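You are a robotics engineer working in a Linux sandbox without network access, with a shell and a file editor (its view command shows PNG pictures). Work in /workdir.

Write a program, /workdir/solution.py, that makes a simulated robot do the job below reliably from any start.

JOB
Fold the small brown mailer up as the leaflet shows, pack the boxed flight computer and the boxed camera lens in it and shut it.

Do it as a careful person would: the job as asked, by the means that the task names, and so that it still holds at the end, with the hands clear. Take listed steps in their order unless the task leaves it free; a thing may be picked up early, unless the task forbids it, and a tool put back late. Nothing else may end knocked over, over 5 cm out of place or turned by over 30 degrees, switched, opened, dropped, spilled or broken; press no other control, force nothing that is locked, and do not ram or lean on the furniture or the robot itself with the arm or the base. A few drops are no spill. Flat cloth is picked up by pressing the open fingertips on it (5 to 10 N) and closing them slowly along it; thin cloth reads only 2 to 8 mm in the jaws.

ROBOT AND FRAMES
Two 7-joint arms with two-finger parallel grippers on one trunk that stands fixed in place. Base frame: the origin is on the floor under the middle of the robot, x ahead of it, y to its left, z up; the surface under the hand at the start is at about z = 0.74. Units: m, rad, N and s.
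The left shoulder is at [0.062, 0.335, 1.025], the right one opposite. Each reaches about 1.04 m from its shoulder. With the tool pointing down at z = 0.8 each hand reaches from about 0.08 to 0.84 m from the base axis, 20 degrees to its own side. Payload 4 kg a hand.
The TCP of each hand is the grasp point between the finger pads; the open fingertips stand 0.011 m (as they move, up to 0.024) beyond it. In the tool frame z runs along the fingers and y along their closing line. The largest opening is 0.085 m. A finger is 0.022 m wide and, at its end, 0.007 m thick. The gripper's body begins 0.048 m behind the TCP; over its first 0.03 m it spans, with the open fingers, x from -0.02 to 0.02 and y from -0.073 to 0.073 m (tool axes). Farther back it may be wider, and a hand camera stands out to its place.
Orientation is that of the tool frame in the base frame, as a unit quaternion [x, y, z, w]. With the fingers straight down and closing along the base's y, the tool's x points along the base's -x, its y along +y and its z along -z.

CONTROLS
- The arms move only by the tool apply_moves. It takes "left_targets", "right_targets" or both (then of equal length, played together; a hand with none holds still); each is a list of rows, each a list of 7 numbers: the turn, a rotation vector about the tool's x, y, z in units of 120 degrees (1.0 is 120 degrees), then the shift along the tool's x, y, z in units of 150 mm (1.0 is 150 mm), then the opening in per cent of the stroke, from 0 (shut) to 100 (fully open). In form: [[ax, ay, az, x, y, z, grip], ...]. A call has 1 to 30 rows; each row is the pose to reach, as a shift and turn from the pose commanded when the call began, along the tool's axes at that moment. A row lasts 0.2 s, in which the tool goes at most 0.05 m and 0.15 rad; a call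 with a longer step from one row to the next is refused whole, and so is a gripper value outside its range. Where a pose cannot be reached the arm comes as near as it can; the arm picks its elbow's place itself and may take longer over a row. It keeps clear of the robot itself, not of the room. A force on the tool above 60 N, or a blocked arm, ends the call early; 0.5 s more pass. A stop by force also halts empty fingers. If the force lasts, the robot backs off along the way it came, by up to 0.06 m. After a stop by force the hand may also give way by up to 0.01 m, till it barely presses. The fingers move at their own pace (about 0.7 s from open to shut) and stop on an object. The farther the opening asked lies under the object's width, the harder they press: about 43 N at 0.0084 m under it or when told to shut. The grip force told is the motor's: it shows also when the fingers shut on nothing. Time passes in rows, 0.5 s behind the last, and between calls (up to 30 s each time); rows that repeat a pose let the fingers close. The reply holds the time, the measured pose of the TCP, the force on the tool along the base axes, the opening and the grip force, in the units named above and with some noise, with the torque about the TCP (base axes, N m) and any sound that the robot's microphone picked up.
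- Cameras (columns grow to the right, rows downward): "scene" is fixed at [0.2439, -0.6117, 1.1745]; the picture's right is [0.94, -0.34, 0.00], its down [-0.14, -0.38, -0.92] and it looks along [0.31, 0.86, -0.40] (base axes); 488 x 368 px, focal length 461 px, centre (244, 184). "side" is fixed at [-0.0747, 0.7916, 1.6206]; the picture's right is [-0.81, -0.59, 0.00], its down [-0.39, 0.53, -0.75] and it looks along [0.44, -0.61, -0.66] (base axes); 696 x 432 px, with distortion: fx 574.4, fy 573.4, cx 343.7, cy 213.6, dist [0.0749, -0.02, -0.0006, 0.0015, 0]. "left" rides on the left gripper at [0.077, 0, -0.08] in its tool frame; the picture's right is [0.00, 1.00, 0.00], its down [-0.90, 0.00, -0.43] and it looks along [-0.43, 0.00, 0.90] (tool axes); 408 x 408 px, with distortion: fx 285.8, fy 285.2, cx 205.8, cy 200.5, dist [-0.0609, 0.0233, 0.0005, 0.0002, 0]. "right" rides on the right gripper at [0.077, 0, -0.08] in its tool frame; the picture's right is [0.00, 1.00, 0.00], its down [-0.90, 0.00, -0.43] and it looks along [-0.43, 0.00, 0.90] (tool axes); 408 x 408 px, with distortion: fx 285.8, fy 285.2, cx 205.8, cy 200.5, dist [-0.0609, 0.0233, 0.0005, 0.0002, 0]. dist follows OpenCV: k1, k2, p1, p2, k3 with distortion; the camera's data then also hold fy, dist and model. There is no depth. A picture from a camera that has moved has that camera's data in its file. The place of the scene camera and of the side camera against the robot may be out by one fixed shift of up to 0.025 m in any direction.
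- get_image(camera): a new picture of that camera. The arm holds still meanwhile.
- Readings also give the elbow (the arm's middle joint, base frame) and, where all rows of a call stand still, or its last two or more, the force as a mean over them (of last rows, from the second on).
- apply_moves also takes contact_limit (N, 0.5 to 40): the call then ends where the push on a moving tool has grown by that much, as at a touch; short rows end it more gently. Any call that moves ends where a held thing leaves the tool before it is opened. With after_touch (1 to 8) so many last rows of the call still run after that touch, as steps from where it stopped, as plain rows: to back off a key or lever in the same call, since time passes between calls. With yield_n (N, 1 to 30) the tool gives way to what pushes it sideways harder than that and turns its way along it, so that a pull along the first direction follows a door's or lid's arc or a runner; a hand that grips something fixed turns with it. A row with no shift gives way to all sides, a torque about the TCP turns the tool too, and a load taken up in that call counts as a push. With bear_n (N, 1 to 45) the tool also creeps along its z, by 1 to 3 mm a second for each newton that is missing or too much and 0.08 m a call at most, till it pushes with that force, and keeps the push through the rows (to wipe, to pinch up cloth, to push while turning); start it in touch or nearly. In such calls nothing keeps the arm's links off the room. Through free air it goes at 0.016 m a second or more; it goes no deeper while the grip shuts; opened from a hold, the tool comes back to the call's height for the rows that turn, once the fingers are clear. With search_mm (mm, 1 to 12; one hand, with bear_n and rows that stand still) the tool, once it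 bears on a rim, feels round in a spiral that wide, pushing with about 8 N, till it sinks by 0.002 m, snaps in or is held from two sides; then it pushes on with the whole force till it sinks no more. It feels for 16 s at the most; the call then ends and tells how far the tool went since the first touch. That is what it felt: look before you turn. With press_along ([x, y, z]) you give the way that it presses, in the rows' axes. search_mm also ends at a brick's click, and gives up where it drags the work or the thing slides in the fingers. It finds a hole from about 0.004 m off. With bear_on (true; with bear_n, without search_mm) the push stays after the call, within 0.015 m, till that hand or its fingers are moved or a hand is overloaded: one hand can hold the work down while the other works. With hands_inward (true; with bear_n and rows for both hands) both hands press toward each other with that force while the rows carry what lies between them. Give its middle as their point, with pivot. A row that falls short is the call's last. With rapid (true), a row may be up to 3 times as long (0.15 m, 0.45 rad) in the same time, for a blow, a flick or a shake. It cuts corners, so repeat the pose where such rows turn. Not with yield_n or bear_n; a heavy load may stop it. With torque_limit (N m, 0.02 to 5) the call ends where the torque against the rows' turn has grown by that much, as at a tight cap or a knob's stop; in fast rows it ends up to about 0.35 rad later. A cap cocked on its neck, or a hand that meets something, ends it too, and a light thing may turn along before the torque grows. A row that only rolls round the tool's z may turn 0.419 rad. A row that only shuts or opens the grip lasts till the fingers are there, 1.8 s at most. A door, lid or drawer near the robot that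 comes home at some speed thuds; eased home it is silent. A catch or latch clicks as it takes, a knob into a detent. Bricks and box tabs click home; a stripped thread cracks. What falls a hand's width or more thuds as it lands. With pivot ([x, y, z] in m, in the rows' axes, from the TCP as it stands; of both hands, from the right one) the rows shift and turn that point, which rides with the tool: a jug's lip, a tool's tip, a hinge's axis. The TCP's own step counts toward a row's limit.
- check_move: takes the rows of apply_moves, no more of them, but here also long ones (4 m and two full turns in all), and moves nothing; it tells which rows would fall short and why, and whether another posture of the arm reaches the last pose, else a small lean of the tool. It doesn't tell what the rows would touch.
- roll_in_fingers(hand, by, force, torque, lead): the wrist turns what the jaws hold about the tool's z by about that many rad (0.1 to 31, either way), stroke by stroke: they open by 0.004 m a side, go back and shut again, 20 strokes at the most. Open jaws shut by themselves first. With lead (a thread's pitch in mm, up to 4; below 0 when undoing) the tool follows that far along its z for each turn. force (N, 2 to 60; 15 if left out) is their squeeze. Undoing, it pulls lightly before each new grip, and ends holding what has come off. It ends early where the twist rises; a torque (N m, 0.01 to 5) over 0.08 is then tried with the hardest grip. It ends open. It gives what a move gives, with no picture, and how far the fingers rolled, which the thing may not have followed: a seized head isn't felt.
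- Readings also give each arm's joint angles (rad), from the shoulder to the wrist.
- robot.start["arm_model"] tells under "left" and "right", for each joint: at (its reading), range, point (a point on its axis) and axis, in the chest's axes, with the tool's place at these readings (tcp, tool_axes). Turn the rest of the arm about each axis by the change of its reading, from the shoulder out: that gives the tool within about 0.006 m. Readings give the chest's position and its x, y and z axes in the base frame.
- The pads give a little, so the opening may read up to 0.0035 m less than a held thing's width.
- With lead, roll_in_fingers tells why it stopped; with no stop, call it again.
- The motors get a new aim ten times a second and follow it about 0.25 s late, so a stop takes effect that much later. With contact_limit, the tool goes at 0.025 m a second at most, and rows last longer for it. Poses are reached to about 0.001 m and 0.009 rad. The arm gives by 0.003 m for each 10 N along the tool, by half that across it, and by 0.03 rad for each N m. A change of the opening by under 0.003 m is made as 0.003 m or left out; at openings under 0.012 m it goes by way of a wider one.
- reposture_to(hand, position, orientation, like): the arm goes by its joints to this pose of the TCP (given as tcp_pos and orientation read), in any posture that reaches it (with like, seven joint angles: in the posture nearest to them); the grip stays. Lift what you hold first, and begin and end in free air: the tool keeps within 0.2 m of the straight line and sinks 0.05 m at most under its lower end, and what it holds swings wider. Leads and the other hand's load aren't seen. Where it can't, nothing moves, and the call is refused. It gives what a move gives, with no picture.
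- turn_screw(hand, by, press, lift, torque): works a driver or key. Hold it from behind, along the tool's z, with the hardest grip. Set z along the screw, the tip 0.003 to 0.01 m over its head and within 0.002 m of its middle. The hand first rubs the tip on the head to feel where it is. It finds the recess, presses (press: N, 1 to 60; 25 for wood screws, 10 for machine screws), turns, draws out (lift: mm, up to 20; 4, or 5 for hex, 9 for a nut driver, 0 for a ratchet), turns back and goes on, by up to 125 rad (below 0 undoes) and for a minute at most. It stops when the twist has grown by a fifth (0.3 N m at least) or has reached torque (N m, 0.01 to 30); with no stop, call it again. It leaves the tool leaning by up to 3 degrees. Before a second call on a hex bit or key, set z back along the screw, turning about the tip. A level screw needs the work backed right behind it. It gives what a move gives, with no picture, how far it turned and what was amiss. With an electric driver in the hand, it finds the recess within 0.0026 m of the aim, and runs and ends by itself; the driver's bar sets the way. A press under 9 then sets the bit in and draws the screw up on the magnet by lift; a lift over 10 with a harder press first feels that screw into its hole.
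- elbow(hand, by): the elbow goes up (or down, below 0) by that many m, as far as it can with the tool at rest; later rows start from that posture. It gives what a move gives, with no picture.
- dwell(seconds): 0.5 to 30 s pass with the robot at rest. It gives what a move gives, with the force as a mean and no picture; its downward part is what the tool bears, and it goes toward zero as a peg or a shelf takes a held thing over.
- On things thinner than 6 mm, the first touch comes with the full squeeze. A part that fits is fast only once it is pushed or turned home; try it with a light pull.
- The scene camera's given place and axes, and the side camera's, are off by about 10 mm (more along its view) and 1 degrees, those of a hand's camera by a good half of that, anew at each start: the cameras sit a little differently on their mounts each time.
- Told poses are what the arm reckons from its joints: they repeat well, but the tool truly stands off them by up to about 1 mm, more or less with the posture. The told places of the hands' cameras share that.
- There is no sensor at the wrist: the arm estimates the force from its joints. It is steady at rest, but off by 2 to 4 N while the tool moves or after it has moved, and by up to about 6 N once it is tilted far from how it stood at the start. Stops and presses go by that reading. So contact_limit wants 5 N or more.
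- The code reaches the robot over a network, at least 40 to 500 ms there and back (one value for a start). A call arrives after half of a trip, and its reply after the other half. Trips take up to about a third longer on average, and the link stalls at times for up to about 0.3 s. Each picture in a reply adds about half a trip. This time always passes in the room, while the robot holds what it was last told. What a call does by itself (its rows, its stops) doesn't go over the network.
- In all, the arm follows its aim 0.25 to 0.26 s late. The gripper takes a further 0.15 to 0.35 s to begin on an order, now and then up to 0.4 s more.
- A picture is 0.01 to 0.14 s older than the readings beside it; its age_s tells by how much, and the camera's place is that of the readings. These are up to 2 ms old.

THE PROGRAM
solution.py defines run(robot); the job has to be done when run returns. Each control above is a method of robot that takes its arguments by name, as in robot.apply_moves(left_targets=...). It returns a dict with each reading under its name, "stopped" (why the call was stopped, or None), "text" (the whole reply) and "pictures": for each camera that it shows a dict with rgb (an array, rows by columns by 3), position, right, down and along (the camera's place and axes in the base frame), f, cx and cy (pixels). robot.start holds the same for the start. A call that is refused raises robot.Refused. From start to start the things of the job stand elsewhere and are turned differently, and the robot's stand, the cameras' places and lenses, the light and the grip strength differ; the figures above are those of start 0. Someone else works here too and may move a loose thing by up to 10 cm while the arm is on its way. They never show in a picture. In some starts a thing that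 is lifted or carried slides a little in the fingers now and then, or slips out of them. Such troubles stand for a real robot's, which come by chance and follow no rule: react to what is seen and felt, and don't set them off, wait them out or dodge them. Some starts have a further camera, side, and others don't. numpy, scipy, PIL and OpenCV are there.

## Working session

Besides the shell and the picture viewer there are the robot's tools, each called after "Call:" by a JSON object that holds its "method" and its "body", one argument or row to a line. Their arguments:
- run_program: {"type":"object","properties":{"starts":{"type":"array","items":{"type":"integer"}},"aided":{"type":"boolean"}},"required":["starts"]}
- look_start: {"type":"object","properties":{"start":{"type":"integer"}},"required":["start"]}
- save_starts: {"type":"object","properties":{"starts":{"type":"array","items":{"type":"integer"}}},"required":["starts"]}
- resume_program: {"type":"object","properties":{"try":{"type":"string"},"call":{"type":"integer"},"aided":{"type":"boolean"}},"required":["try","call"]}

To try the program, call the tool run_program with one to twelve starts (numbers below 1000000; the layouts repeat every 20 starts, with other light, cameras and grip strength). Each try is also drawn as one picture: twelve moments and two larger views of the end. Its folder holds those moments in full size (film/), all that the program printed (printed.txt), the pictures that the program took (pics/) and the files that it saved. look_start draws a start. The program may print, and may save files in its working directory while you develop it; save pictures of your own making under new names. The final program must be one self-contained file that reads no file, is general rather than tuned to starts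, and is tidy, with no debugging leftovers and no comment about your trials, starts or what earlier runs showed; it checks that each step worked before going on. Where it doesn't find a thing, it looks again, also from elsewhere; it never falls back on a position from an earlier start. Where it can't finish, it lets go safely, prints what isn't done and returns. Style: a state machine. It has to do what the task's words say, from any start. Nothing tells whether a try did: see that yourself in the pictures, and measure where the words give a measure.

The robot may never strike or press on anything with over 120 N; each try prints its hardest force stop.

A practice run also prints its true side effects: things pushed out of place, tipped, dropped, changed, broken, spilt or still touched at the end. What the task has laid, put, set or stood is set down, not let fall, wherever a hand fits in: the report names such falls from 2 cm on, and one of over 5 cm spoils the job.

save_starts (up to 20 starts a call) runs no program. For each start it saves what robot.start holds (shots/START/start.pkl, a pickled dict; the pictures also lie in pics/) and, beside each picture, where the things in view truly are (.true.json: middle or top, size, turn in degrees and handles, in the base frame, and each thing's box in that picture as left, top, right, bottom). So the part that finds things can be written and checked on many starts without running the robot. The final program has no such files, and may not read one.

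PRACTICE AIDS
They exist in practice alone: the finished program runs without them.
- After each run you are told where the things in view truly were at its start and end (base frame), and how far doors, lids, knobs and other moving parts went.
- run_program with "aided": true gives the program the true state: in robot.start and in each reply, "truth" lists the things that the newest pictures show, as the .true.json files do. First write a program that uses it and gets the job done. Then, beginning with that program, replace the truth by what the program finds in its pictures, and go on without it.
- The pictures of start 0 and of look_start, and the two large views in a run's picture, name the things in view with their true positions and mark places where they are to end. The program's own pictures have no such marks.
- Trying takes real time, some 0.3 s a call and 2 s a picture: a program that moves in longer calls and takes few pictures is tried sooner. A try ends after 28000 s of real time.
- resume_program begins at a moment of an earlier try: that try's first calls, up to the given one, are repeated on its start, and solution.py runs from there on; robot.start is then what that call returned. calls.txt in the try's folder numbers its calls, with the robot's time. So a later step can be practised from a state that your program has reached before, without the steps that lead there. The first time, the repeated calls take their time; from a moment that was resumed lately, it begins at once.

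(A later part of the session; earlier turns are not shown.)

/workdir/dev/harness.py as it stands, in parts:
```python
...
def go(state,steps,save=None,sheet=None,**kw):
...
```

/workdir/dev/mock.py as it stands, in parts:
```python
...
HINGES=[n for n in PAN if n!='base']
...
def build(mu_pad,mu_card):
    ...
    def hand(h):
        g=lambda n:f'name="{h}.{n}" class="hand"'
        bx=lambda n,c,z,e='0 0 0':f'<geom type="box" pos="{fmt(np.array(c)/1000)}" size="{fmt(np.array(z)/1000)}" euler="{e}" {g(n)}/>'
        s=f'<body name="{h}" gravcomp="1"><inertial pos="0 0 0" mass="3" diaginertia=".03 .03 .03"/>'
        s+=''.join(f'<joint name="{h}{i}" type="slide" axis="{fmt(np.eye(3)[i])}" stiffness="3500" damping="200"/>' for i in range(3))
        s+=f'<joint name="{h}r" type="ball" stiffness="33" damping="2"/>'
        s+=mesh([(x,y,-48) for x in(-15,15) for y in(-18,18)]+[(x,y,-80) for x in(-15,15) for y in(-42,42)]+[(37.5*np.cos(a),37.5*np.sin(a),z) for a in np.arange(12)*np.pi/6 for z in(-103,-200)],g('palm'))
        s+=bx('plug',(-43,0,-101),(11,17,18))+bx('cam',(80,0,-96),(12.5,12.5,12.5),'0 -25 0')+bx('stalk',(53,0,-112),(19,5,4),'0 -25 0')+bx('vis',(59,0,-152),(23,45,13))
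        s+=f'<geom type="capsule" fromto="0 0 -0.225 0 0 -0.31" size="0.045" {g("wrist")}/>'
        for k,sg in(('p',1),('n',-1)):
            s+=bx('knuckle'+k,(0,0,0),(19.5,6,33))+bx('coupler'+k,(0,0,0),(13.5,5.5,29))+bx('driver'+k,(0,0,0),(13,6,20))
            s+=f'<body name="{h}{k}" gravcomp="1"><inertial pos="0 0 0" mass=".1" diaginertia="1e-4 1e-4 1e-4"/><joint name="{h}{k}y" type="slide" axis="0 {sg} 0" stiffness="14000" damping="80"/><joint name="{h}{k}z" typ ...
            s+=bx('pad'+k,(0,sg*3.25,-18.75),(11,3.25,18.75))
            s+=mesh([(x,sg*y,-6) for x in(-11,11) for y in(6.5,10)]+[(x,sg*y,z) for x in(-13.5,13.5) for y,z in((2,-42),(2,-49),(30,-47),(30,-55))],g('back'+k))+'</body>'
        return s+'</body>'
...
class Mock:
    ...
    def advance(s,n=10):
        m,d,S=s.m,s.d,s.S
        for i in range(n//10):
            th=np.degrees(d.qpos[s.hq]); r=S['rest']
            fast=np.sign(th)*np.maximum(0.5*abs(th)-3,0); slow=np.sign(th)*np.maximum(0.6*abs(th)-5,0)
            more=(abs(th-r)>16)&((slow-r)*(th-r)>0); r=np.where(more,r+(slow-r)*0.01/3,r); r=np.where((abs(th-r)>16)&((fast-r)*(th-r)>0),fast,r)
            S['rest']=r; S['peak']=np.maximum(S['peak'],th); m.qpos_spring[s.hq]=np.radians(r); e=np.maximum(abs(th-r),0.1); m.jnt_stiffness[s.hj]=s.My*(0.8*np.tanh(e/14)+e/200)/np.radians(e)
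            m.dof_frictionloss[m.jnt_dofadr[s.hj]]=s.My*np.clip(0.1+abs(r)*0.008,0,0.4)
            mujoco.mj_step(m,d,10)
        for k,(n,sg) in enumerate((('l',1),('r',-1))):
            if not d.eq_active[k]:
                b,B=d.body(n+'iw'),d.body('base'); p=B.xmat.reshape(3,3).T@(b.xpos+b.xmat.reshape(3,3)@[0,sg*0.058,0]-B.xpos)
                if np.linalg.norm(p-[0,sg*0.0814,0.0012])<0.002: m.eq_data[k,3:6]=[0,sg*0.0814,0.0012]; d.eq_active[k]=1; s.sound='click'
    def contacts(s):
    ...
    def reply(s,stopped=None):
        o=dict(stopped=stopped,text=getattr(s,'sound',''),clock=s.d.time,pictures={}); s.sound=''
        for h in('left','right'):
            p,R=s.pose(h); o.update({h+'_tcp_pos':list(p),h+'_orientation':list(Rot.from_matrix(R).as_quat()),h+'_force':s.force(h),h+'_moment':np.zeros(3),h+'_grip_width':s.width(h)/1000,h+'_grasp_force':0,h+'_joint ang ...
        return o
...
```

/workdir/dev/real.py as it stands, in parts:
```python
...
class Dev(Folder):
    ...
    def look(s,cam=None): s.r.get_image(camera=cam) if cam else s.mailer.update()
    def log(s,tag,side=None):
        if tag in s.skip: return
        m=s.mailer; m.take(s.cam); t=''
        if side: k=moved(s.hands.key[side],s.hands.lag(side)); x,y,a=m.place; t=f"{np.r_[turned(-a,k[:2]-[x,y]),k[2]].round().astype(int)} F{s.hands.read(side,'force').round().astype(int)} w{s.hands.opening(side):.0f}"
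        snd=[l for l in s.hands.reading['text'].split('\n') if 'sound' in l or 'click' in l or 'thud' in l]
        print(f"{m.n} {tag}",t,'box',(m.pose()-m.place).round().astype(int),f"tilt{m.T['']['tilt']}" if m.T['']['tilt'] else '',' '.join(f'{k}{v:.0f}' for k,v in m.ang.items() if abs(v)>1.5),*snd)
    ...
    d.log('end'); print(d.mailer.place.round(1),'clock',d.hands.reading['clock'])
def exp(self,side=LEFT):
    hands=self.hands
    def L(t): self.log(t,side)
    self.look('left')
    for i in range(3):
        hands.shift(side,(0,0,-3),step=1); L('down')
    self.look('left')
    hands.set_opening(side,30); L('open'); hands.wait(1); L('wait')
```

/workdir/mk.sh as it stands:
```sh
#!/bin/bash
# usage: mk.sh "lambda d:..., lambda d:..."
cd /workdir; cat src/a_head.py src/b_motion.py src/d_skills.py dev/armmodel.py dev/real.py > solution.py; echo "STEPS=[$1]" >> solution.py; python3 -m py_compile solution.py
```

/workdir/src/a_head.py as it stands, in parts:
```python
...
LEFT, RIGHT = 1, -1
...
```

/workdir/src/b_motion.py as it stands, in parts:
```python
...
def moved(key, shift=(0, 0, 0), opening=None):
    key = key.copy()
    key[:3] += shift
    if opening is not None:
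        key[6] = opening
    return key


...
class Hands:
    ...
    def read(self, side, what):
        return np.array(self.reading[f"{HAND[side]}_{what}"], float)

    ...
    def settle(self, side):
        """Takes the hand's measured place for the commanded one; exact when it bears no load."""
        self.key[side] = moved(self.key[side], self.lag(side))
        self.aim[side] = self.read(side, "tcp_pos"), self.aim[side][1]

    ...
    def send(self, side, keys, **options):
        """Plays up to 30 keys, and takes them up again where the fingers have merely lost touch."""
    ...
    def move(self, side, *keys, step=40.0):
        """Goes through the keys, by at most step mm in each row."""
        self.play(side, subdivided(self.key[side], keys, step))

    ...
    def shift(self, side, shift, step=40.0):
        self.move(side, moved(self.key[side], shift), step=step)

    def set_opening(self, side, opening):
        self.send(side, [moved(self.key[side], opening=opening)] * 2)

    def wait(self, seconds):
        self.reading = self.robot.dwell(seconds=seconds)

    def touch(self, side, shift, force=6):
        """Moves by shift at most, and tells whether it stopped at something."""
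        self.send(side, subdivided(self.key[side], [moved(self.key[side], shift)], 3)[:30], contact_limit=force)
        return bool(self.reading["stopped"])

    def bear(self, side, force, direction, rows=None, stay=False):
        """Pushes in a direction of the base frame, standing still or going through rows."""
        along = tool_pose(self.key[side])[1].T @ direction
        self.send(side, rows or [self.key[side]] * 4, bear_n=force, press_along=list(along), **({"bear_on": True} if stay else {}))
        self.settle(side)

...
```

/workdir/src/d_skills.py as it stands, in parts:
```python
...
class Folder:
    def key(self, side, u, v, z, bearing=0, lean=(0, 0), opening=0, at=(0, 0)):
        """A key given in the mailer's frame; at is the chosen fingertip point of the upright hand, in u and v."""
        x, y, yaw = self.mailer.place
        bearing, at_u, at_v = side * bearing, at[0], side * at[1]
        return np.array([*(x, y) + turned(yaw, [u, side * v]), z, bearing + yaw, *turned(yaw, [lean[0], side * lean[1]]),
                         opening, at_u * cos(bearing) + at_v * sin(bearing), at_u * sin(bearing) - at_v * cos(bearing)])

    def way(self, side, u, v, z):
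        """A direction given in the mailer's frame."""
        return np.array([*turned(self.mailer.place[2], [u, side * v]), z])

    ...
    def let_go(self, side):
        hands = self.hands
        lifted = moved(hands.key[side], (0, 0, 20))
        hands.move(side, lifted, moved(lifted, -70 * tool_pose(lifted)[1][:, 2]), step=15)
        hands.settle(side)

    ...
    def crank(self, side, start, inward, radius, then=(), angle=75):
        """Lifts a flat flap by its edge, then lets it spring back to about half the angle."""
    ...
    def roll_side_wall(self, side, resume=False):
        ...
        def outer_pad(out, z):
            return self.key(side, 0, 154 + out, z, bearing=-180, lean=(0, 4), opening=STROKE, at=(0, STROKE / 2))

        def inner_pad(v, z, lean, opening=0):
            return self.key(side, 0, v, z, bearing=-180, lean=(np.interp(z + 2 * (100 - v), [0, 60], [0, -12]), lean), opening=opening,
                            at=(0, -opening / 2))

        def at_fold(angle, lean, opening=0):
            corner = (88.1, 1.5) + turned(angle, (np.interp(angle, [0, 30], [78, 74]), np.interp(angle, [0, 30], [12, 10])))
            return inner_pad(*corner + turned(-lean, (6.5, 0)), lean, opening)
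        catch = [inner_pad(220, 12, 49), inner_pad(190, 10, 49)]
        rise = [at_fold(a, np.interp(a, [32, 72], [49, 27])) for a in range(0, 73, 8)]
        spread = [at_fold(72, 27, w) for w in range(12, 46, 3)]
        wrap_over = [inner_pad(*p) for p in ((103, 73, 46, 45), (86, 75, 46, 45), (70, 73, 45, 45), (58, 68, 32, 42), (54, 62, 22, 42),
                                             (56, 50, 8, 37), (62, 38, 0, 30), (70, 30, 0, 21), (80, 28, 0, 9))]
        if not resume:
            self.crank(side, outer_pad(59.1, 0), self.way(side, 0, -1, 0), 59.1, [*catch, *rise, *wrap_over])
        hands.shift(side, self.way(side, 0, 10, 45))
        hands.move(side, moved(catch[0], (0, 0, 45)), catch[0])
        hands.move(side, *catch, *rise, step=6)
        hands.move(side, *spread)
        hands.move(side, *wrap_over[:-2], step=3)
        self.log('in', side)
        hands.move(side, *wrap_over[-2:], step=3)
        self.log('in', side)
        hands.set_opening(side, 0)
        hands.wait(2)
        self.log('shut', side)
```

```bash
cd /workdir; awk '$1>148 && /get_image/ {n++; printf "%d:%d ", n, $1}' runs/033_start6/calls.txt; python3 - <<'E'
s=open('dev/real.py').read()
s=s[:s.index('def exp')]
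s+='''def exp(self,side=LEFT):
    hands=self.hands
    def L(t): self.log(t,side)
    self.let_go(-side); self.look(); L('free')
    hands.set_opening(side,14); L('loose')
    def deep(z,w): return self.key(side,30,85,z,bearing=-180,lean=(-35,0),opening=w)
    hands.move(side,deep(22,14),step=4); L('leaned'); self.look('left')
    hands.touch(side,(0,0,-14),8); L('touch')
    hands.bear(side,20,(0,0,-1)); L('bear20'); self.look('left')
    hands.bear(side,30,(0,0,-1)); L('bear30')
    hands.send(side,[moved(hands.key[side],(0,0,-8),opening=0)]*3); L('shut'); self.look('left')
    hands.wait(2); L('wait')
    hands.set_opening(side,30); L('open'); hands.shift(side,(0,0,20)); hands.wait(1); L('up'); self.look('left')
'''
open('dev/real.py','w').write(s)
E
./mk.sh "exp"
```

```text
1:149 2:162 3:170 4:172 5:175 6:176 7:177 8:179 9:181 10:183 11:184 12:186 13:188 14:189 15:190 
```

Call:
{"method": "resume_program", "body": {
  "try": "033_start6",
  "call": 175,
  "aided": true
}}

```text
start 6: the program ran to its end; ended at 516 s after 29 calls; force stops 0; side effects: returns box left roll is still touched; returns box front is still touched; picture: runs/034_start6/film.png
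truly, at the start (base frame, m): small brown mailer middle [0.428, 0.009, 0.741], turned -82.0 degrees; boxed flight computer middle [0.388, 0.304, 0.748], turned -28.0 degrees; small brown mailer inside top [0.432, 0.01, 0.743], turned -82.0 degrees; boxed camera lens middle [0.397, -0.291, 0.748], turned 134.0 degrees; small brown mailer right inner wall middle [0.453, -0.172, 0.741], turned to -0.0 degrees (shut 90.0, open 0.0); small brown mailer right wall top middle [0.448, -0.14, 0.741], turned to -0.0 degrees (shut 90.0, open 0.0); small brown mailer right back ear middle [0.521, -0.086, 0.741], turned to 0.0 degrees (shut 90.0, open 0.0); small brown mailer right outer wall middle [0.444, -0.108, 0.741], turned to -0.0 degrees (shut 90.0, open 0.0); small brown mailer right lid wing middle [0.6, -0.067, 0.741], turned to 0.0 degrees (shut 90.0, open 0.0); small brown mailer right front ear middle [0.364, -0.108, 0.741], turned to -0.0 degrees (shut 90.0, open 0.0); small brown mailer back wall middle [0.508, 0.02, 0.741], turned to -0.0 degrees (shut 90.0, open 0.0); small brown mailer left inner wall middle [0.404, 0.191, 0.741], turned to -0.0 degrees (shut 90.0, open 0.0); small brown mailer left wall top middle [0.408, 0.159, 0.741], turned to -0.0 degrees (shut 90.0, open 0.0); small brown mailer lid middle [0.587, 0.031, 0.741], turned to -0.0 degrees (shut 90.0, open 0.0); small brown mailer left outer wall middle [0.412, 0.126, 0.741], turned to -0.0 degrees (shut 90.0, open 0.0); small brown mailer left back ear middle [0.493, 0.127, 0.741], turned to 0.0 degrees (shut 90.0, open 0.0)
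truly, at the end (base frame, m): small brown mailer middle [0.503, 0.003, 0.742], turned -89.0 degrees; boxed flight computer middle [0.388, 0.304, 0.748], turned -28.0 degrees; small brown mailer inside top [0.507, 0.003, 0.744], turned -89.0 degrees; boxed camera lens middle [0.397, -0.291, 0.748], turned 134.0 degrees; small brown mailer left inner wall middle [0.502, 0.084, 0.773], turned to 89.9 degrees (shut 90.0, open 0.0); small brown mailer left outer wall middle [0.502, 0.091, 0.772], turned to 89.5 degrees (shut 90.0, open 0.0); small brown mailer left front ear middle [0.472, 0.087, 0.771], turned to 89.4 degrees (shut 90.0, open 0.0); small brown mailer left wall top middle [0.501, 0.088, 0.801], turned to 89.4 degrees (shut 90.0, open 0.0); small brown mailer left back ear middle [0.531, 0.088, 0.771], turned to 89.4 degrees (shut 90.0, open 0.0); small brown mailer right front ear middle [0.439, -0.102, 0.769], turned to -33.4 degrees (shut 90.0, open 0.0); small brown mailer front wall middle [0.45, 0.002, 0.771], turned to 87.9 degrees (shut 90.0, open 0.0); small brown mailer right outer wall middle [0.504, -0.115, 0.742], turned to 0.0 degrees (shut 90.0, open 0.0); small brown mailer right lid wing middle [0.557, -0.095, 0.852], turned to 0.1 degrees (shut 90.0, open 0.0); small brown mailer back wall middle [0.555, 0.003, 0.772], turned to 88.4 degrees (shut 90.0, open 0.0); small brown mailer left lid wing middle [0.555, 0.102, 0.852], turned to 0.2 degrees (shut 90.0, open 0.0); small brown mailer right wall top middle [0.505, -0.148, 0.742], turned to 0.2 degrees (shut 90.0, open 0.0)
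truly, parts that move: small brown mailer right inner wall turns from 90 (shut) to 0 (open) degrees: -0 at the start, -0 to -0 on the way, 0 at the end; small brown mailer right wall top turns from 90 (shut) to 0 (open) degrees: -0 at the start, -0 to 0.2 on the way, 0.2 at the end; small brown mailer right back ear turns from 90 (shut) to 0 (open) degrees: 0 at the start, -16.5 to 0 on the way, -16.4 at the end; small brown mailer right outer wall turns from 90 (shut) to 0 (open) degrees: -0 at the start, -0 to 0.3 on the way, 0 at the end; small brown mailer right lid wing turns from 90 (shut) to 0 (open) degrees: 0 at the start, 0 to 0.1 on the way, 0.1 at the end; small brown mailer right front ear turns from 90 (shut) to 0 (open) degrees: -0 at the start, -33.5 to -0 on the way, -33.4 at the end; small brown mailer back wall turns from 90 (shut) to 0 (open) degrees: -0 at the start, -0 to 88.4 on the way, 88.4 at the end; small brown mailer left inner wall turns from 90 (shut) to 0 (open) degrees: -0 at the start, -0 to 130.5 on the way, 89.9 at the end
3 free [-1 86 29] F[-1  0  4] w9 box [0 0 0]  fw86 lbe90 lfe90 liw120 low90 lwt59 rbe-16 rfe-33
4 loose [-2 85 29] F[-1 -2  0] w15 box [0 2 0]  bw83 fw86 lbe90 lfe90 liw119 low90 lwt51 rbe-16 rfe-33
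5 leaned [29 83 22] F[ 0 -3  2] w14 box [22  1 -3]  bw83 fw86 lbe90 lfe90 liw122 low90 lwt50 rfe-33
6 touch [28 84 12] F[-1 -2  2] w15 box [22  1 -2]  bw83 fw86 lbe90 lfe90 liw121 low90 lwt52 rfe-33
7 bear20 [30 83 12] F[-4 -1 20] w15 box [23  1 -2]  bw83 fw86 lbe90 lfe90 liw118 low90 lwt56 rfe-33
8 bear30 [30 83 11] F[-5  1 30] w16 box [23  1 -2]  bw83 fw86 lbe90 lfe90 liw111 low90 lwt62 rfe-33
9 shut [30 85 10] F[-8  7 48] w12 box [23  1 -2]  bw83 fw86 lbe90 lfe90 liw108 low90 lwt70 rfe-33
10 wait [30 85  9] F[-8  5 46] w11 box [23  0 -2]  bw83 fw86 lbe90 lfe90 liw108 low90 rbe-16 rfe-33
   left ['heard: click']
11 open [32 84  9] F[-5  4 40] w30 box [26  0 -1]  bw84 fw87 lbe91 lfe91 liw90 low90 rbe-16 rfe-33 heard: click
12 up [29 83 10] F[ 1 -2  5] w30 box [24  0 -1] tilt1 bw88 fw88 lbe89 lfe89 liw90 low90 rbe-16 rfe-33
14 end  box [0 0 0] tilt1 bw88 fw88 lbe89 lfe89 liw90 low90 rbe-16 rfe-33
[503.    3.    0.6] clock 513.2
```

```bash
cd /workdir; python3 - <<'E'
s=open('src/d_skills.py').read()
i=s.index("        wrap_over = [")
s=s[:i]+'''        wrap_over = [inner_pad(*p) for p in ((103, 73, 46, 45), (86, 75, 46, 45), (70, 73, 45, 45), (58, 68, 32, 42), (54, 62, 22, 42),
                                             (56, 50, 8, 37), (62, 38, 0, 30))]
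        wrap_over += [self.key(side, u, v, z, bearing=-180, lean=(lean, 0), opening=opening)
                      for u, v, z, lean, opening in ((18, 81, 33, -28, 22), (32, 84.5, 26, -42, 14))]
        if not resume:
            self.crank(side, outer_pad(59.1, 0), self.way(side, 0, -1, 0), 59.1, [*catch, *rise, *wrap_over])
        hands.shift(side, self.way(side, 0, 10, 45))
        hands.move(side, moved(catch[0], (0, 0, 45)), catch[0])
        hands.move(side, *catch, *rise, step=6)
        hands.move(side, *spread)
        hands.move(side, *wrap_over, step=3)
        self.log('in', side)
        hands.set_opening(side, 0)
        hands.wait(2)
        self.log('shut', side)
        hands.set_opening(side, 16)
        hands.touch(side, (0, 0, -14), 8)
        self.log('touch', side)
        hands.bear(side, 15, (0, 0, -1))
        self.log('bear', side)
        hands.set_opening(side, 26)
        for force in (20, 28, 36, 44):
            hands.bear(side, force, (0, 0, -1))
            self.log(f'bear{force}', side)
            if "click" in hands.reading["text"]:
                break
        hands.shift(side, self.way(side, -30, 0, 45), step=10)
        hands.settle(side)
        self.log('up', side)
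'''
open('src/d_skills.py','w').write(s)
s=open('dev/real.py').read()
s=s[:s.index('def exp')]
open('dev/real.py','w').write(s)
s=open('dev/mock.py').read()
s=s.replace("[(x,y,-48) for x in(-15,15) for y in(-18,18)]","[(x,y,-48) for x in(-11,11) for y in(-18,18)]").replace("[0,sg*0.0814,0.0012])<0.002","[0,sg*0.0814,0.0012])<0.003")
s=s.replace("o=dict(stopped=stopped,text=getattr(s,'sound','')","o=dict(stopped=stopped,text=getattr(s,'sound','')")
open('dev/mock.py','w').write(s)
E
cat > /tmp/t.py <<'E'
exec(open('/workdir/dev/harness.py').read())
Dev.quiet=True
def sag(d):
    r=d.r
    for n in('fw','bw'): r.S['rest'][MK.HINGES.index(n)]=80; r.d.qpos[r.m.joint(n).qposadr[0]]=np.radians(86.5)
    r.advance(100)
Dev.quiet=False
d=go('ears',[sag,lambda d:d.roll_side_wall(LEFT)],'side1',mu_pad=0.7)
E
python3 /tmp/t.py | cut -c1-260; ./mk.sh "lambda d:d.roll_side_wall(LEFT,True)"
```

```text
   left approach 1.42 1.48
[102] released [ -0.  209.4  36.4] F[0. 0. 0.] w85.0 box [ 0.  -0.4 -0. ] tilt0 fw80 bw80 l-8 t22 lfe87 lbe87 liw31 rfe-13 rbe-15 
       base/R.padn:37.8 L.padp/table:6.1 L.padp/liw:12.2
[222] in [31.1 83.1 26.6] F[-3.1 -4.7  1.5] w14.3 box [ 0.2 -0.4 -0.1] tilt0 fw81 bw81 l-8 t22 lfe90 lbe90 low90 lwt62 liw112 rfe-13 rbe-15 
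       base/R.padn:37.8 L.backn/liw:2.3 L.padn/liw:6.3 lfe/low:3.1 lbe/low:3.0 lbe/lwt:21.1 lfe/lwt:19.7 lfe/liw:18.9 lbe/liw:18.8 L.padp/low:0.6
FAILED the left hand was held up
[226] end  box [-0.5 -1.9 -0.3] tilt0 fw81 bw81 l-8 t22 lfe90 lbe90 low90 lwt46 liw135 rfe-13 rbe-15 
       base/R.padn:42.2 lfe/lwt:49.8 lfe/liw:131.4 lbe/lwt:35.3 lbe/liw:28.0 L.padp/low:56.1 L.padn/liw:56.9 L.knucklen/liw:56.5
worst {'left': (np.float64(1.5), array([-1.05,  1.59, -1.37,  1.87,  0.9 ,  0.82,  2.66])), 'right': (np.float64(0.06), array([ 0.11, -0.03,  0.01,  1.87,  0.  ,  1.29, -0.1 ]))} time 46
7s real
```

Call:
{"method": "resume_program", "body": {
  "try": "033_start6",
  "call": 162,
  "aided": true
}}

```text
start 6: the program ran to its end; ended at 504 s after 30 calls; force stops 0; side effects: returns box is still touched; returns box left inner is still touched; picture: runs/035_start6/film.png
truly, at the start (base frame, m): small brown mailer middle [0.428, 0.009, 0.741], turned -82.0 degrees; boxed flight computer middle [0.388, 0.304, 0.748], turned -28.0 degrees; small brown mailer inside top [0.432, 0.01, 0.743], turned -82.0 degrees; boxed camera lens middle [0.397, -0.291, 0.748], turned 134.0 degrees; small brown mailer right inner wall middle [0.453, -0.172, 0.741], turned to -0.0 degrees (shut 90.0, open 0.0); small brown mailer right wall top middle [0.448, -0.14, 0.741], turned to -0.0 degrees (shut 90.0, open 0.0); small brown mailer right back ear middle [0.521, -0.086, 0.741], turned to 0.0 degrees (shut 90.0, open 0.0); small brown mailer right outer wall middle [0.444, -0.108, 0.741], turned to -0.0 degrees (shut 90.0, open 0.0); small brown mailer right lid wing middle [0.6, -0.067, 0.741], turned to 0.0 degrees (shut 90.0, open 0.0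); small brown mailer right front ear middle [0.364, -0.108, 0.741], turned to -0.0 degrees (shut 90.0, open 0.0); small brown mailer back wall middle [0.508, 0.02, 0.741], turned to -0.0 degrees (shut 90.0, open 0.0); small brown mailer left inner wall middle [0.404, 0.191, 0.741], turned to -0.0 degrees (shut 90.0, open 0.0); small brown mailer left wall top middle [0.408, 0.159, 0.741], turned to -0.0 degrees (shut 90.0, open 0.0); small brown mailer lid middle [0.587, 0.031, 0.741], turned to -0.0 degrees (shut 90.0, open 0.0); small brown mailer left outer wall middle [0.412, 0.126, 0.741], turned to -0.0 degrees (shut 90.0, open 0.0); small brown mailer left back ear middle [0.493, 0.127, 0.741], turned to 0.0 degrees (shut 90.0, open 0.0)
truly, at the end (base frame, m): small brown mailer middle [0.481, 0.005, 0.741], turned -89.0 degrees; boxed flight computer middle [0.388, 0.304, 0.748], turned -28.0 degrees; small brown mailer inside top [0.485, 0.005, 0.743], turned -89.0 degrees; boxed camera lens middle [0.397, -0.291, 0.748], turned 134.0 degrees; small brown mailer left wall top middle [0.479, 0.092, 0.802], turned to 59.2 degrees (shut 90.0, open 0.0); small brown mailer left inner wall middle [0.48, 0.077, 0.778], turned to 97.7 degrees (shut 90.0, open 0.0); small brown mailer left front ear middle [0.448, 0.09, 0.771], turned to 89.2 degrees (shut 90.0, open 0.0); small brown mailer left outer wall middle [0.479, 0.094, 0.771], turned to 88.2 degrees (shut 90.0, open 0.0); small brown mailer left back ear middle [0.512, 0.091, 0.772], turned to 89.1 degrees (shut 90.0, open 0.0); small brown mailer right outer wall middle [0.483, -0.113, 0.742], turned to 0.2 degrees (shut 90.0, open 0.0); small brown mailer right front ear middle [0.417, -0.1, 0.769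], turned to -33.4 degrees (shut 90.0, open 0.0); small brown mailer front wall middle [0.428, 0.004, 0.771], turned to 86.3 degrees (shut 90.0, open 0.0); small brown mailer right back ear middle [0.544, -0.1, 0.769], turned to -16.4 degrees (shut 90.0, open 0.0); small brown mailer back wall middle [0.536, 0.006, 0.771], turned to 83.4 degrees (shut 90.0, open 0.0); small brown mailer right wall top middle [0.484, -0.146, 0.742], turned to 0.2 degrees (shut 90.0, open 0.0); small brown mailer left lid wing middle [0.542, 0.105, 0.85], turned to 0.2 degrees (shut 90.0, open 0.0)
truly, parts that move: small brown mailer right inner wall turns from 90 (shut) to 0 (open) degrees: -0 at the start, -0 to -0 on the way, 0 at the end; small brown mailer right wall top turns from 90 (shut) to 0 (open) degrees: -0 at the start, -0 to 0.2 on the way, 0.2 at the end; small brown mailer right back ear turns from 90 (shut) to 0 (open) degrees: 0 at the start, -16.5 to 0 on the way, -16.4 at the end; small brown mailer right outer wall turns from 90 (shut) to 0 (open) degrees: -0 at the start, -0 to 0.3 on the way, 0.2 at the end; small brown mailer right lid wing turns from 90 (shut) to 0 (open) degrees: 0 at the start, 0 to 0.1 on the way, 0.1 at the end; small brown mailer right front ear turns from 90 (shut) to 0 (open) degrees: -0 at the start, -33.5 to -0 on the way, -33.4 at the end; small brown mailer back wall turns from 90 (shut) to 0 (open) degrees: -0 at the start, -0 to 83.5 on the way, 83.4 at the end; small brown mailer left inner wall turns from 90 (shut) to 0 (open) degrees: -0 at the start, -0 to 125.8 on the way, 97.7 at the end
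2 in [29 83 29] F[-6 -5  3] w15 box [ 4  1 -2]  bw83 fw86 lbe90 lfe90 liw125 low90 lwt46 rbe-16 rfe-33
3 shut [31 86 26] F[-1  1  0] w10 box [ 4  1 -2]  bw83 fw86 lbe90 lfe90 liw120 low90 lwt59 rbe-16 rfe-33
4 touch [32 84 19] F[ 1 -4  1] w16 box [ 4  1 -2]  bw84 fw86 lbe90 lfe90 liw118 low90 lwt55 rbe-16 rfe-33
5 bear [31 83 18] F[-3 -2 16] w17 box [ 4  1 -2]  bw84 fw86 lbe90 lfe90 liw110 low90 lwt62 rbe-16 rfe-33
6 bear20 [32 83 16] F[-3 -2 19] w26 box [ 4  1 -2]  bw83 fw86 lbe89 lfe89 liw85 low89 lwt82 rbe-16 rfe-33
7 bear28 [32 83 15] F[-5  0 27] w26 box [ 4  1 -2]  bw83 fw86 lbe89 lfe89 liw84 low89 lwt83 rbe-16 rfe-33
8 bear36 [32 82 15] F[-6  1 36] w26 box [ 4  1 -2]  bw83 fw86 lbe89 lfe89 liw83 low89 lwt84 rbe-16 rfe-33
9 bear44 [32 82 15] F[-8  2 44] w27 box [ 4  1 -2]  bw83 fw86 lbe89 lfe89 liw82 low89 lwt84 rbe-16 rfe-33
10 up [ 2 84 39] F[ 0 -4  0] w27 box [2 2 0]  bw83 fw86 lbe89 lfe89 liw98 low88 lwt59 rbe-16 rfe-33
12 end  box [0 0 0]  bw83 fw86 lbe89 lfe89 liw98 low88 lwt59 rbe-16 rfe-33
[481.    5.    1.3] clock 501.8
```

```bash
cd /workdir; ls; ls src dev runs | head -100; cat mk.sh; cat src/a_head.py src/b_motion.py
```

```text
__pycache__
dev
mk.sh
pics
runs
shots
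solution.py
src
start0
summ.py
dev:
armmodel.py
exp1.py
exp2.py
exp3.py
exp4.py
exp5.py
exp6.py
exp7.py
geo.py
harness.py
hp.py
lib0.py
lib1.py
mock.py
ortho.py
real.py
show.py

runs:
002_start0
003_start6
004_start6
005_start6
006_start6
007_start6
008_start6
009_start6
010_start7
011_start6
012_start6
013_start6
014_start6
015_start6
016_start6
017_start6
018_start6
019_start6
020_start6
021_start6
022_start6
023_start6
024_start6
025_start6
026_start6
027_start6
028_start6
029_start6
030_start6
031_start6
032_start6
033_start6
034_start6
035_start6

src:
a_head.py
b_motion.py
d_skills.py
#!/bin/bash
# usage: mk.sh "lambda d:..., lambda d:..."
cd /workdir; cat src/a_head.py src/b_motion.py src/d_skills.py dev/armmodel.py dev/real.py > solution.py; echo "STEPS=[$1]" >> solution.py; python3 -m py_compile solution.py
"""Folds the mailer, packs the two boxed parts in it and shuts it.

Lengths are in mm and angles in degrees unless noted; heights count from the table top.
The mailer's frame has its origin in the middle of the floor panel, u toward the lid and v to
the left.  Motions are written for the left hand and mirrored for the right one.
"""
import cv2
import numpy as np
from scipy.spatial.transform import Rotation

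LEFT, RIGHT = 1, -1
HAND = {LEFT: "left", RIGHT: "right"}
TABLE_Z = 740.0
STROKE = 85.0
PARK = (430.0, 330.0, 260.0)


class StepFailed(Exception):
    """A step did not have the effect that it should have."""


def sin(degrees):
    return np.sin(np.radians(degrees))


def cos(degrees):
    return np.cos(np.radians(degrees))


def wrap(degrees, period=360.0):
    return (degrees + period / 2) % period - period / 2


def turned(degrees, xy):
    """The plane vector(s) xy turned counter-clockwise."""
    return np.asarray(xy, float) @ np.array([[cos(degrees), sin(degrees)], [-sin(degrees), cos(degrees)]])


def rotation(vector_degrees):
    return cv2.Rodrigues(np.radians(np.asarray(vector_degrees, float)))[0]


def rotation_vector(matrix):
    return Rotation.from_matrix(matrix).as_rotvec()


# ---------------------------------------------------------------- arms and hands
#
# A "key" is a hand pose as nine numbers: x, y, z of a chosen point at the fingertips; the
# compass bearing of the hand's camera; the wrist's lean toward x and toward y; the opening;
# and the place of that chosen point along the tool's x and y.

def fingertip_reach(opening):
    """How far the fingertips stand beyond the TCP."""
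    return np.sqrt(57.5 ** 2 - (opening / 2 - 5.7) ** 2) - 33.2


def tool_pose(key):
    """TCP position (m) and tool axes of a key."""
    x, y, z, bearing, lean_x, lean_y, opening, at_x, at_y = key
    upright = np.array([[cos(bearing), sin(bearing), 0], [sin(bearing), -cos(bearing), 0], [0, 0, -1]])
    axes = rotation([-lean_y, lean_x, 0]) @ upright
    return ([x, y, z + TABLE_Z] - axes @ [at_x, at_y, fingertip_reach(opening)]) / 1000, axes


def moved(key, shift=(0, 0, 0), opening=None):
    key = key.copy()
    key[:3] += shift
    if opening is not None:
        key[6] = opening
    return key


def raised(key, height):
    return moved(key, (0, 0, max(0.0, height - key[2])))


def subdivided(start, keys, step, turn=0.12):
    """Keys from start on, no farther apart than step (mm) and turn (rad)."""
    out = []
    for key in keys:
        (p0, r0), (p1, r1) = tool_pose(start), tool_pose(key)
        swing = np.radians(np.linalg.norm(key[3:6] - start[3:6]))
        way = max(1000 * np.linalg.norm(p1 - p0), np.linalg.norm(key[:3] - start[:3]))
        n = int(max(1, np.ceil(way / step - 1e-6), np.ceil(swing / turn)))
        out += [start + (key - start) * i / n for i in range(1, n + 1)]
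        start = key
    return out


class Arm:
    """Kinematics of one arm, used to pick postures that keep its joints off their ends."""

    def __init__(self, model, chest, side):
        self.side = side
        self.at = np.array(model["at"])
        self.axes = np.array(model["axis"]) / np.linalg.norm(model["axis"], axis=1)[:, None]
        self.points = np.array(model["point"]) + chest
        self.low, self.high = np.array(model["range"]).T
        self.tcp = np.array(model["tcp"]) + chest
        self.tool = Rotation.from_matrix(np.array(model["tool_axes"]).T).as_matrix()

    def forward(self, q):
        """TCP, tool axes, joint points and joint axes for a batch of postures."""
        frame, origin = np.tile(np.eye(3), (len(q), 1, 1)), np.zeros((len(q), 3))
        points, axes = [], []
        for axis, point, angle in zip(self.axes, self.points, (q - self.at).T[:, :, None, None]):
            points.append(frame @ point + origin)
            axes.append(frame @ axis)
            k = np.cross(np.eye(3), axis)
            frame = frame @ (np.eye(3) + np.sin(angle) * k + (1 - np.cos(angle)) * k @ k)
            origin = points[-1] - frame @ point
        return frame @ self.tcp + origin, frame @ self.tool, np.stack(points, 1), np.stack(axes, 1)

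    def reach(self, q, key, rounds):
        """The postures q moved to the key by the least joint motion, and how awkward each is."""
        position, orientation = tool_pose(key)
        for _ in range(rounds):
            tcp, tool, points, axes = self.forward(q)
            miss = np.hstack([position - tcp, 0.3 * rotation_vector(orientation @ tool.transpose(0, 2, 1))])
            jacobian = np.concatenate([np.cross(axes, tcp[:, None] - points), 0.3 * axes], 2)
            normal = jacobian.transpose(0, 2, 1) @ jacobian + 1e-4 * np.eye(6)
            step = (jacobian @ np.linalg.solve(normal, miss[..., None]))[..., 0]
            q = np.clip(q + step / np.maximum(1, abs(step).max(1, keepdims=True) / 0.5), self.low, self.high)
        room = np.minimum(q - self.low, self.high - q)
        elbow = points[:, 3]
        cost = (np.exp(-room / 0.15).sum(1) * 3 + np.exp(-(q[:, 5] / 0.3) ** 2) + 0.1 * q[:, 2] ** 2
                + 8 * np.maximum(0, 0.17 - self.side * elbow[:, 1]) + 8 * np.maximum(0, 1.15 - elbow[:, 2]))
        return q, cost + 300 * np.maximum(0, np.linalg.norm(miss, axis=1) - 0.003)

    def follow(self, q, start, keys):
        """The postures q at the end of the keys, and the worst awkwardness on the way."""
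        worst = np.zeros(len(q))
        for key in subdivided(start, keys, 50, 0.2):
            q, cost = self.reach(q, key, 3)
            worst = np.maximum(worst, cost)
        return q, worst

    def postures(self, keys):
        """Postures at the first key, led by the one from which the others are followed most easily."""
        seeds = np.array([[0.5, 0.5, swivel, 1.7, roll, bend, spin] for swivel in (-0.9, -0.45, 0, 0.45, 0.9)
                          for roll in (-2.2, -1, 0, 1, 2.2) for bend in (-1.1, 1.1) for spin in (-1.8, 0, 1.8)])
        q, cost = self.reach(seeds, keys[0], 20)
        worst = np.maximum(cost, self.follow(q, keys[0], keys[1:])[1])
        order = worst.argsort()
        return q[order], worst[order]


class Hands:
    """Moves the hands through keys and keeps track of what they were last told."""

    def __init__(self, robot):
        self.robot = robot
        self.reading = robot.start
        chest = np.array(robot.start["chest position"])
        self.arm = {side: Arm(robot.start["arm_model"][name], chest, side) for side, name in HAND.items()}
        self.key = {side: self.measured_key(side) for side in HAND}
        self.aim = {side: self.pose(side) for side in HAND}
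        self.clear_z = 230.0

    def read(self, side, what):
        return np.array(self.reading[f"{HAND[side]}_{what}"], float)

    def opening(self, side):
        return 1000 * float(self.read(side, "grip_width"))

    def pose(self, side):
        return self.read(side, "tcp_pos"), Rotation.from_quat(self.read(side, "orientation")).as_matrix()

    def measured_key(self, side):
        axes = self.pose(side)[1]
        wrist = -axes[:, 2]
        lean = wrist[:2] / max(np.linalg.norm(wrist[:2]), 1e-9) * np.degrees(np.arccos(np.clip(wrist[2], -1, 1)))
        camera = rotation([lean[1], -lean[0], 0]) @ axes[:, 0]
        bearing = wrap(np.degrees(np.arctan2(camera[1], camera[0])) + 40 * side) - 40 * side
        opening = np.clip(self.opening(side), 0, STROKE)
        tip = 1000 * self.read(side, "tcp_pos") + axes[:, 2] * fingertip_reach(opening) - [0, 0, TABLE_Z]
        return np.array([*tip, bearing, *lean, opening, 0, 0])

    def lag(self, side):
        """Where the hand is, less where it was sent."""
        return 1000 * (self.read(side, "tcp_pos") - tool_pose(self.key[side])[0])

    def settle(self, side):
        """Takes the hand's measured place for the commanded one; exact when it bears no load."""
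        self.key[side] = moved(self.key[side], self.lag(side))
        self.aim[side] = self.read(side, "tcp_pos"), self.aim[side][1]

    def rows(self, side, keys):
        p0, r0 = self.aim[side]
        return [[*rotation_vector(r0.T @ r) / np.radians(120), *r0.T @ (p - p0) / 0.15, 100 * key[6] / STROKE]
                for key, (p, r) in zip(keys, map(tool_pose, keys))]

    def call(self, plan, **options):
        """One call with the keys that the plan gives for each hand; tells how many of them are left."""
        self.reading = self.robot.apply_moves(**{HAND[side] + "_targets": self.rows(side, keys) for side, keys in plan.items()},
                                              **options)
        if "click" in self.reading["text"]: self.note(LEFT, [l for l in self.reading["text"].split("\n") if "click" in l])
        whole = not self.reading["stopped"] and "out of reach" not in self.reading["text"]
        for side, keys in plan.items():
            if whole:
                self.key[side], self.aim[side], left = keys[-1], tool_pose(keys[-1]), 0
            else:
                p0, r0 = self.aim[side] = self.pose(side)
                nearest = int(np.argmin([np.linalg.norm(p - p0) + 0.1 * np.linalg.norm(r - r0) for p, r in map(tool_pose, keys)]))
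                self.key[side], left = keys[nearest], len(keys) - nearest
                self.settle(side)
        return left

    def send(self, side, keys, **options):
        """Plays up to 30 keys, and takes them up again where the fingers have merely lost touch."""
        for _ in range(12):
            left = self.call({side: keys}, **options)
            if not left or (self.reading["stopped"] and "contact_limit" in options):
                return
            if "left the tool" not in str(self.reading["stopped"]):
                break
            self.note(side, "left the tool", left, len(keys))
            keys = keys[-left:]
        raise StepFailed(f"the {HAND[side]} hand was held up")

    def move(self, side, *keys, step=40.0):
        """Goes through the keys, by at most step mm in each row."""
        self.play(side, subdivided(self.key[side], keys, step))

    def play(self, side, rows):
        for first in range(0, len(rows), 30):
            self.send(side, rows[first:first + 30])

    def shift(self, side, shift, step=40.0):
        self.move(side, moved(self.key[side], shift), step=step)

    def set_opening(self, side, opening):
        self.send(side, [moved(self.key[side], opening=opening)] * 2)

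    def wait(self, seconds):
        self.reading = self.robot.dwell(seconds=seconds)

    def touch(self, side, shift, force=6):
        """Moves by shift at most, and tells whether it stopped at something."""
        self.send(side, subdivided(self.key[side], [moved(self.key[side], shift)], 3)[:30], contact_limit=force)
        return bool(self.reading["stopped"])

    def bear(self, side, force, direction, rows=None, stay=False):
        """Pushes in a direction of the base frame, standing still or going through rows."""
        along = tool_pose(self.key[side])[1].T @ direction
        self.send(side, rows or [self.key[side]] * 4, bear_n=force, press_along=list(along), **({"bear_on": True} if stay else {}))
        self.settle(side)

    def park(self, side):
        """Takes the hand up and over to its own side."""
        here = self.key[side]
        self.move(side, raised(here, self.clear_z), np.array([PARK[0], side * PARK[1], PARK[2], *here[3:]]))

    def approach(self, side, keys):
        """Travels to the first key, arriving in a posture that suits all of them."""
        arm, here = self.arm[side], self.key[side]
        way = [raised(keys[0], self.clear_z), *keys]
        home = np.array([PARK[0], side * PARK[1], PARK[2], *keys[0][3:]])
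        postures, costs = arm.postures([home, *way])
        lead = [raised(here, self.clear_z)]
        if abs(home[3] - here[3]) > 30:
            lead += [np.array([*home[:3], *here[3:]]), home]
        as_it_is = arm.follow(self.read(side, "joint angles")[None], here, [*lead, *way])[1][0]
        if costs[0] > 1 or as_it_is > costs[0] + 0.4: self.note(side, 'approach', round(costs[0], 2), round(as_it_is, 2))
        if as_it_is < costs[0] + 0.4:
            self.move(side, *lead, *way[:2])
            return
        self.park(side)
        position, axes = tool_pose(moved(home, opening=here[6]))
        for posture in postures[costs < costs[0] + 1][:6]:
            try:
                self.reading = self.robot.reposture_to(hand=HAND[side], position=list(position), like=list(posture),
                                                       orientation=list(Rotation.from_matrix(axes).as_quat()))
            except self.robot.Refused:
                self.note(side, 'refused', posture.round(1))
                continue
            self.key[side], self.aim[side] = moved(home, opening=here[6]), (position, axes)
            self.move(side, *way[:2])
            return
        raise StepFailed(f"the {HAND[side]} arm found no way into its posture")

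    def note(self, *what):
        pass
```

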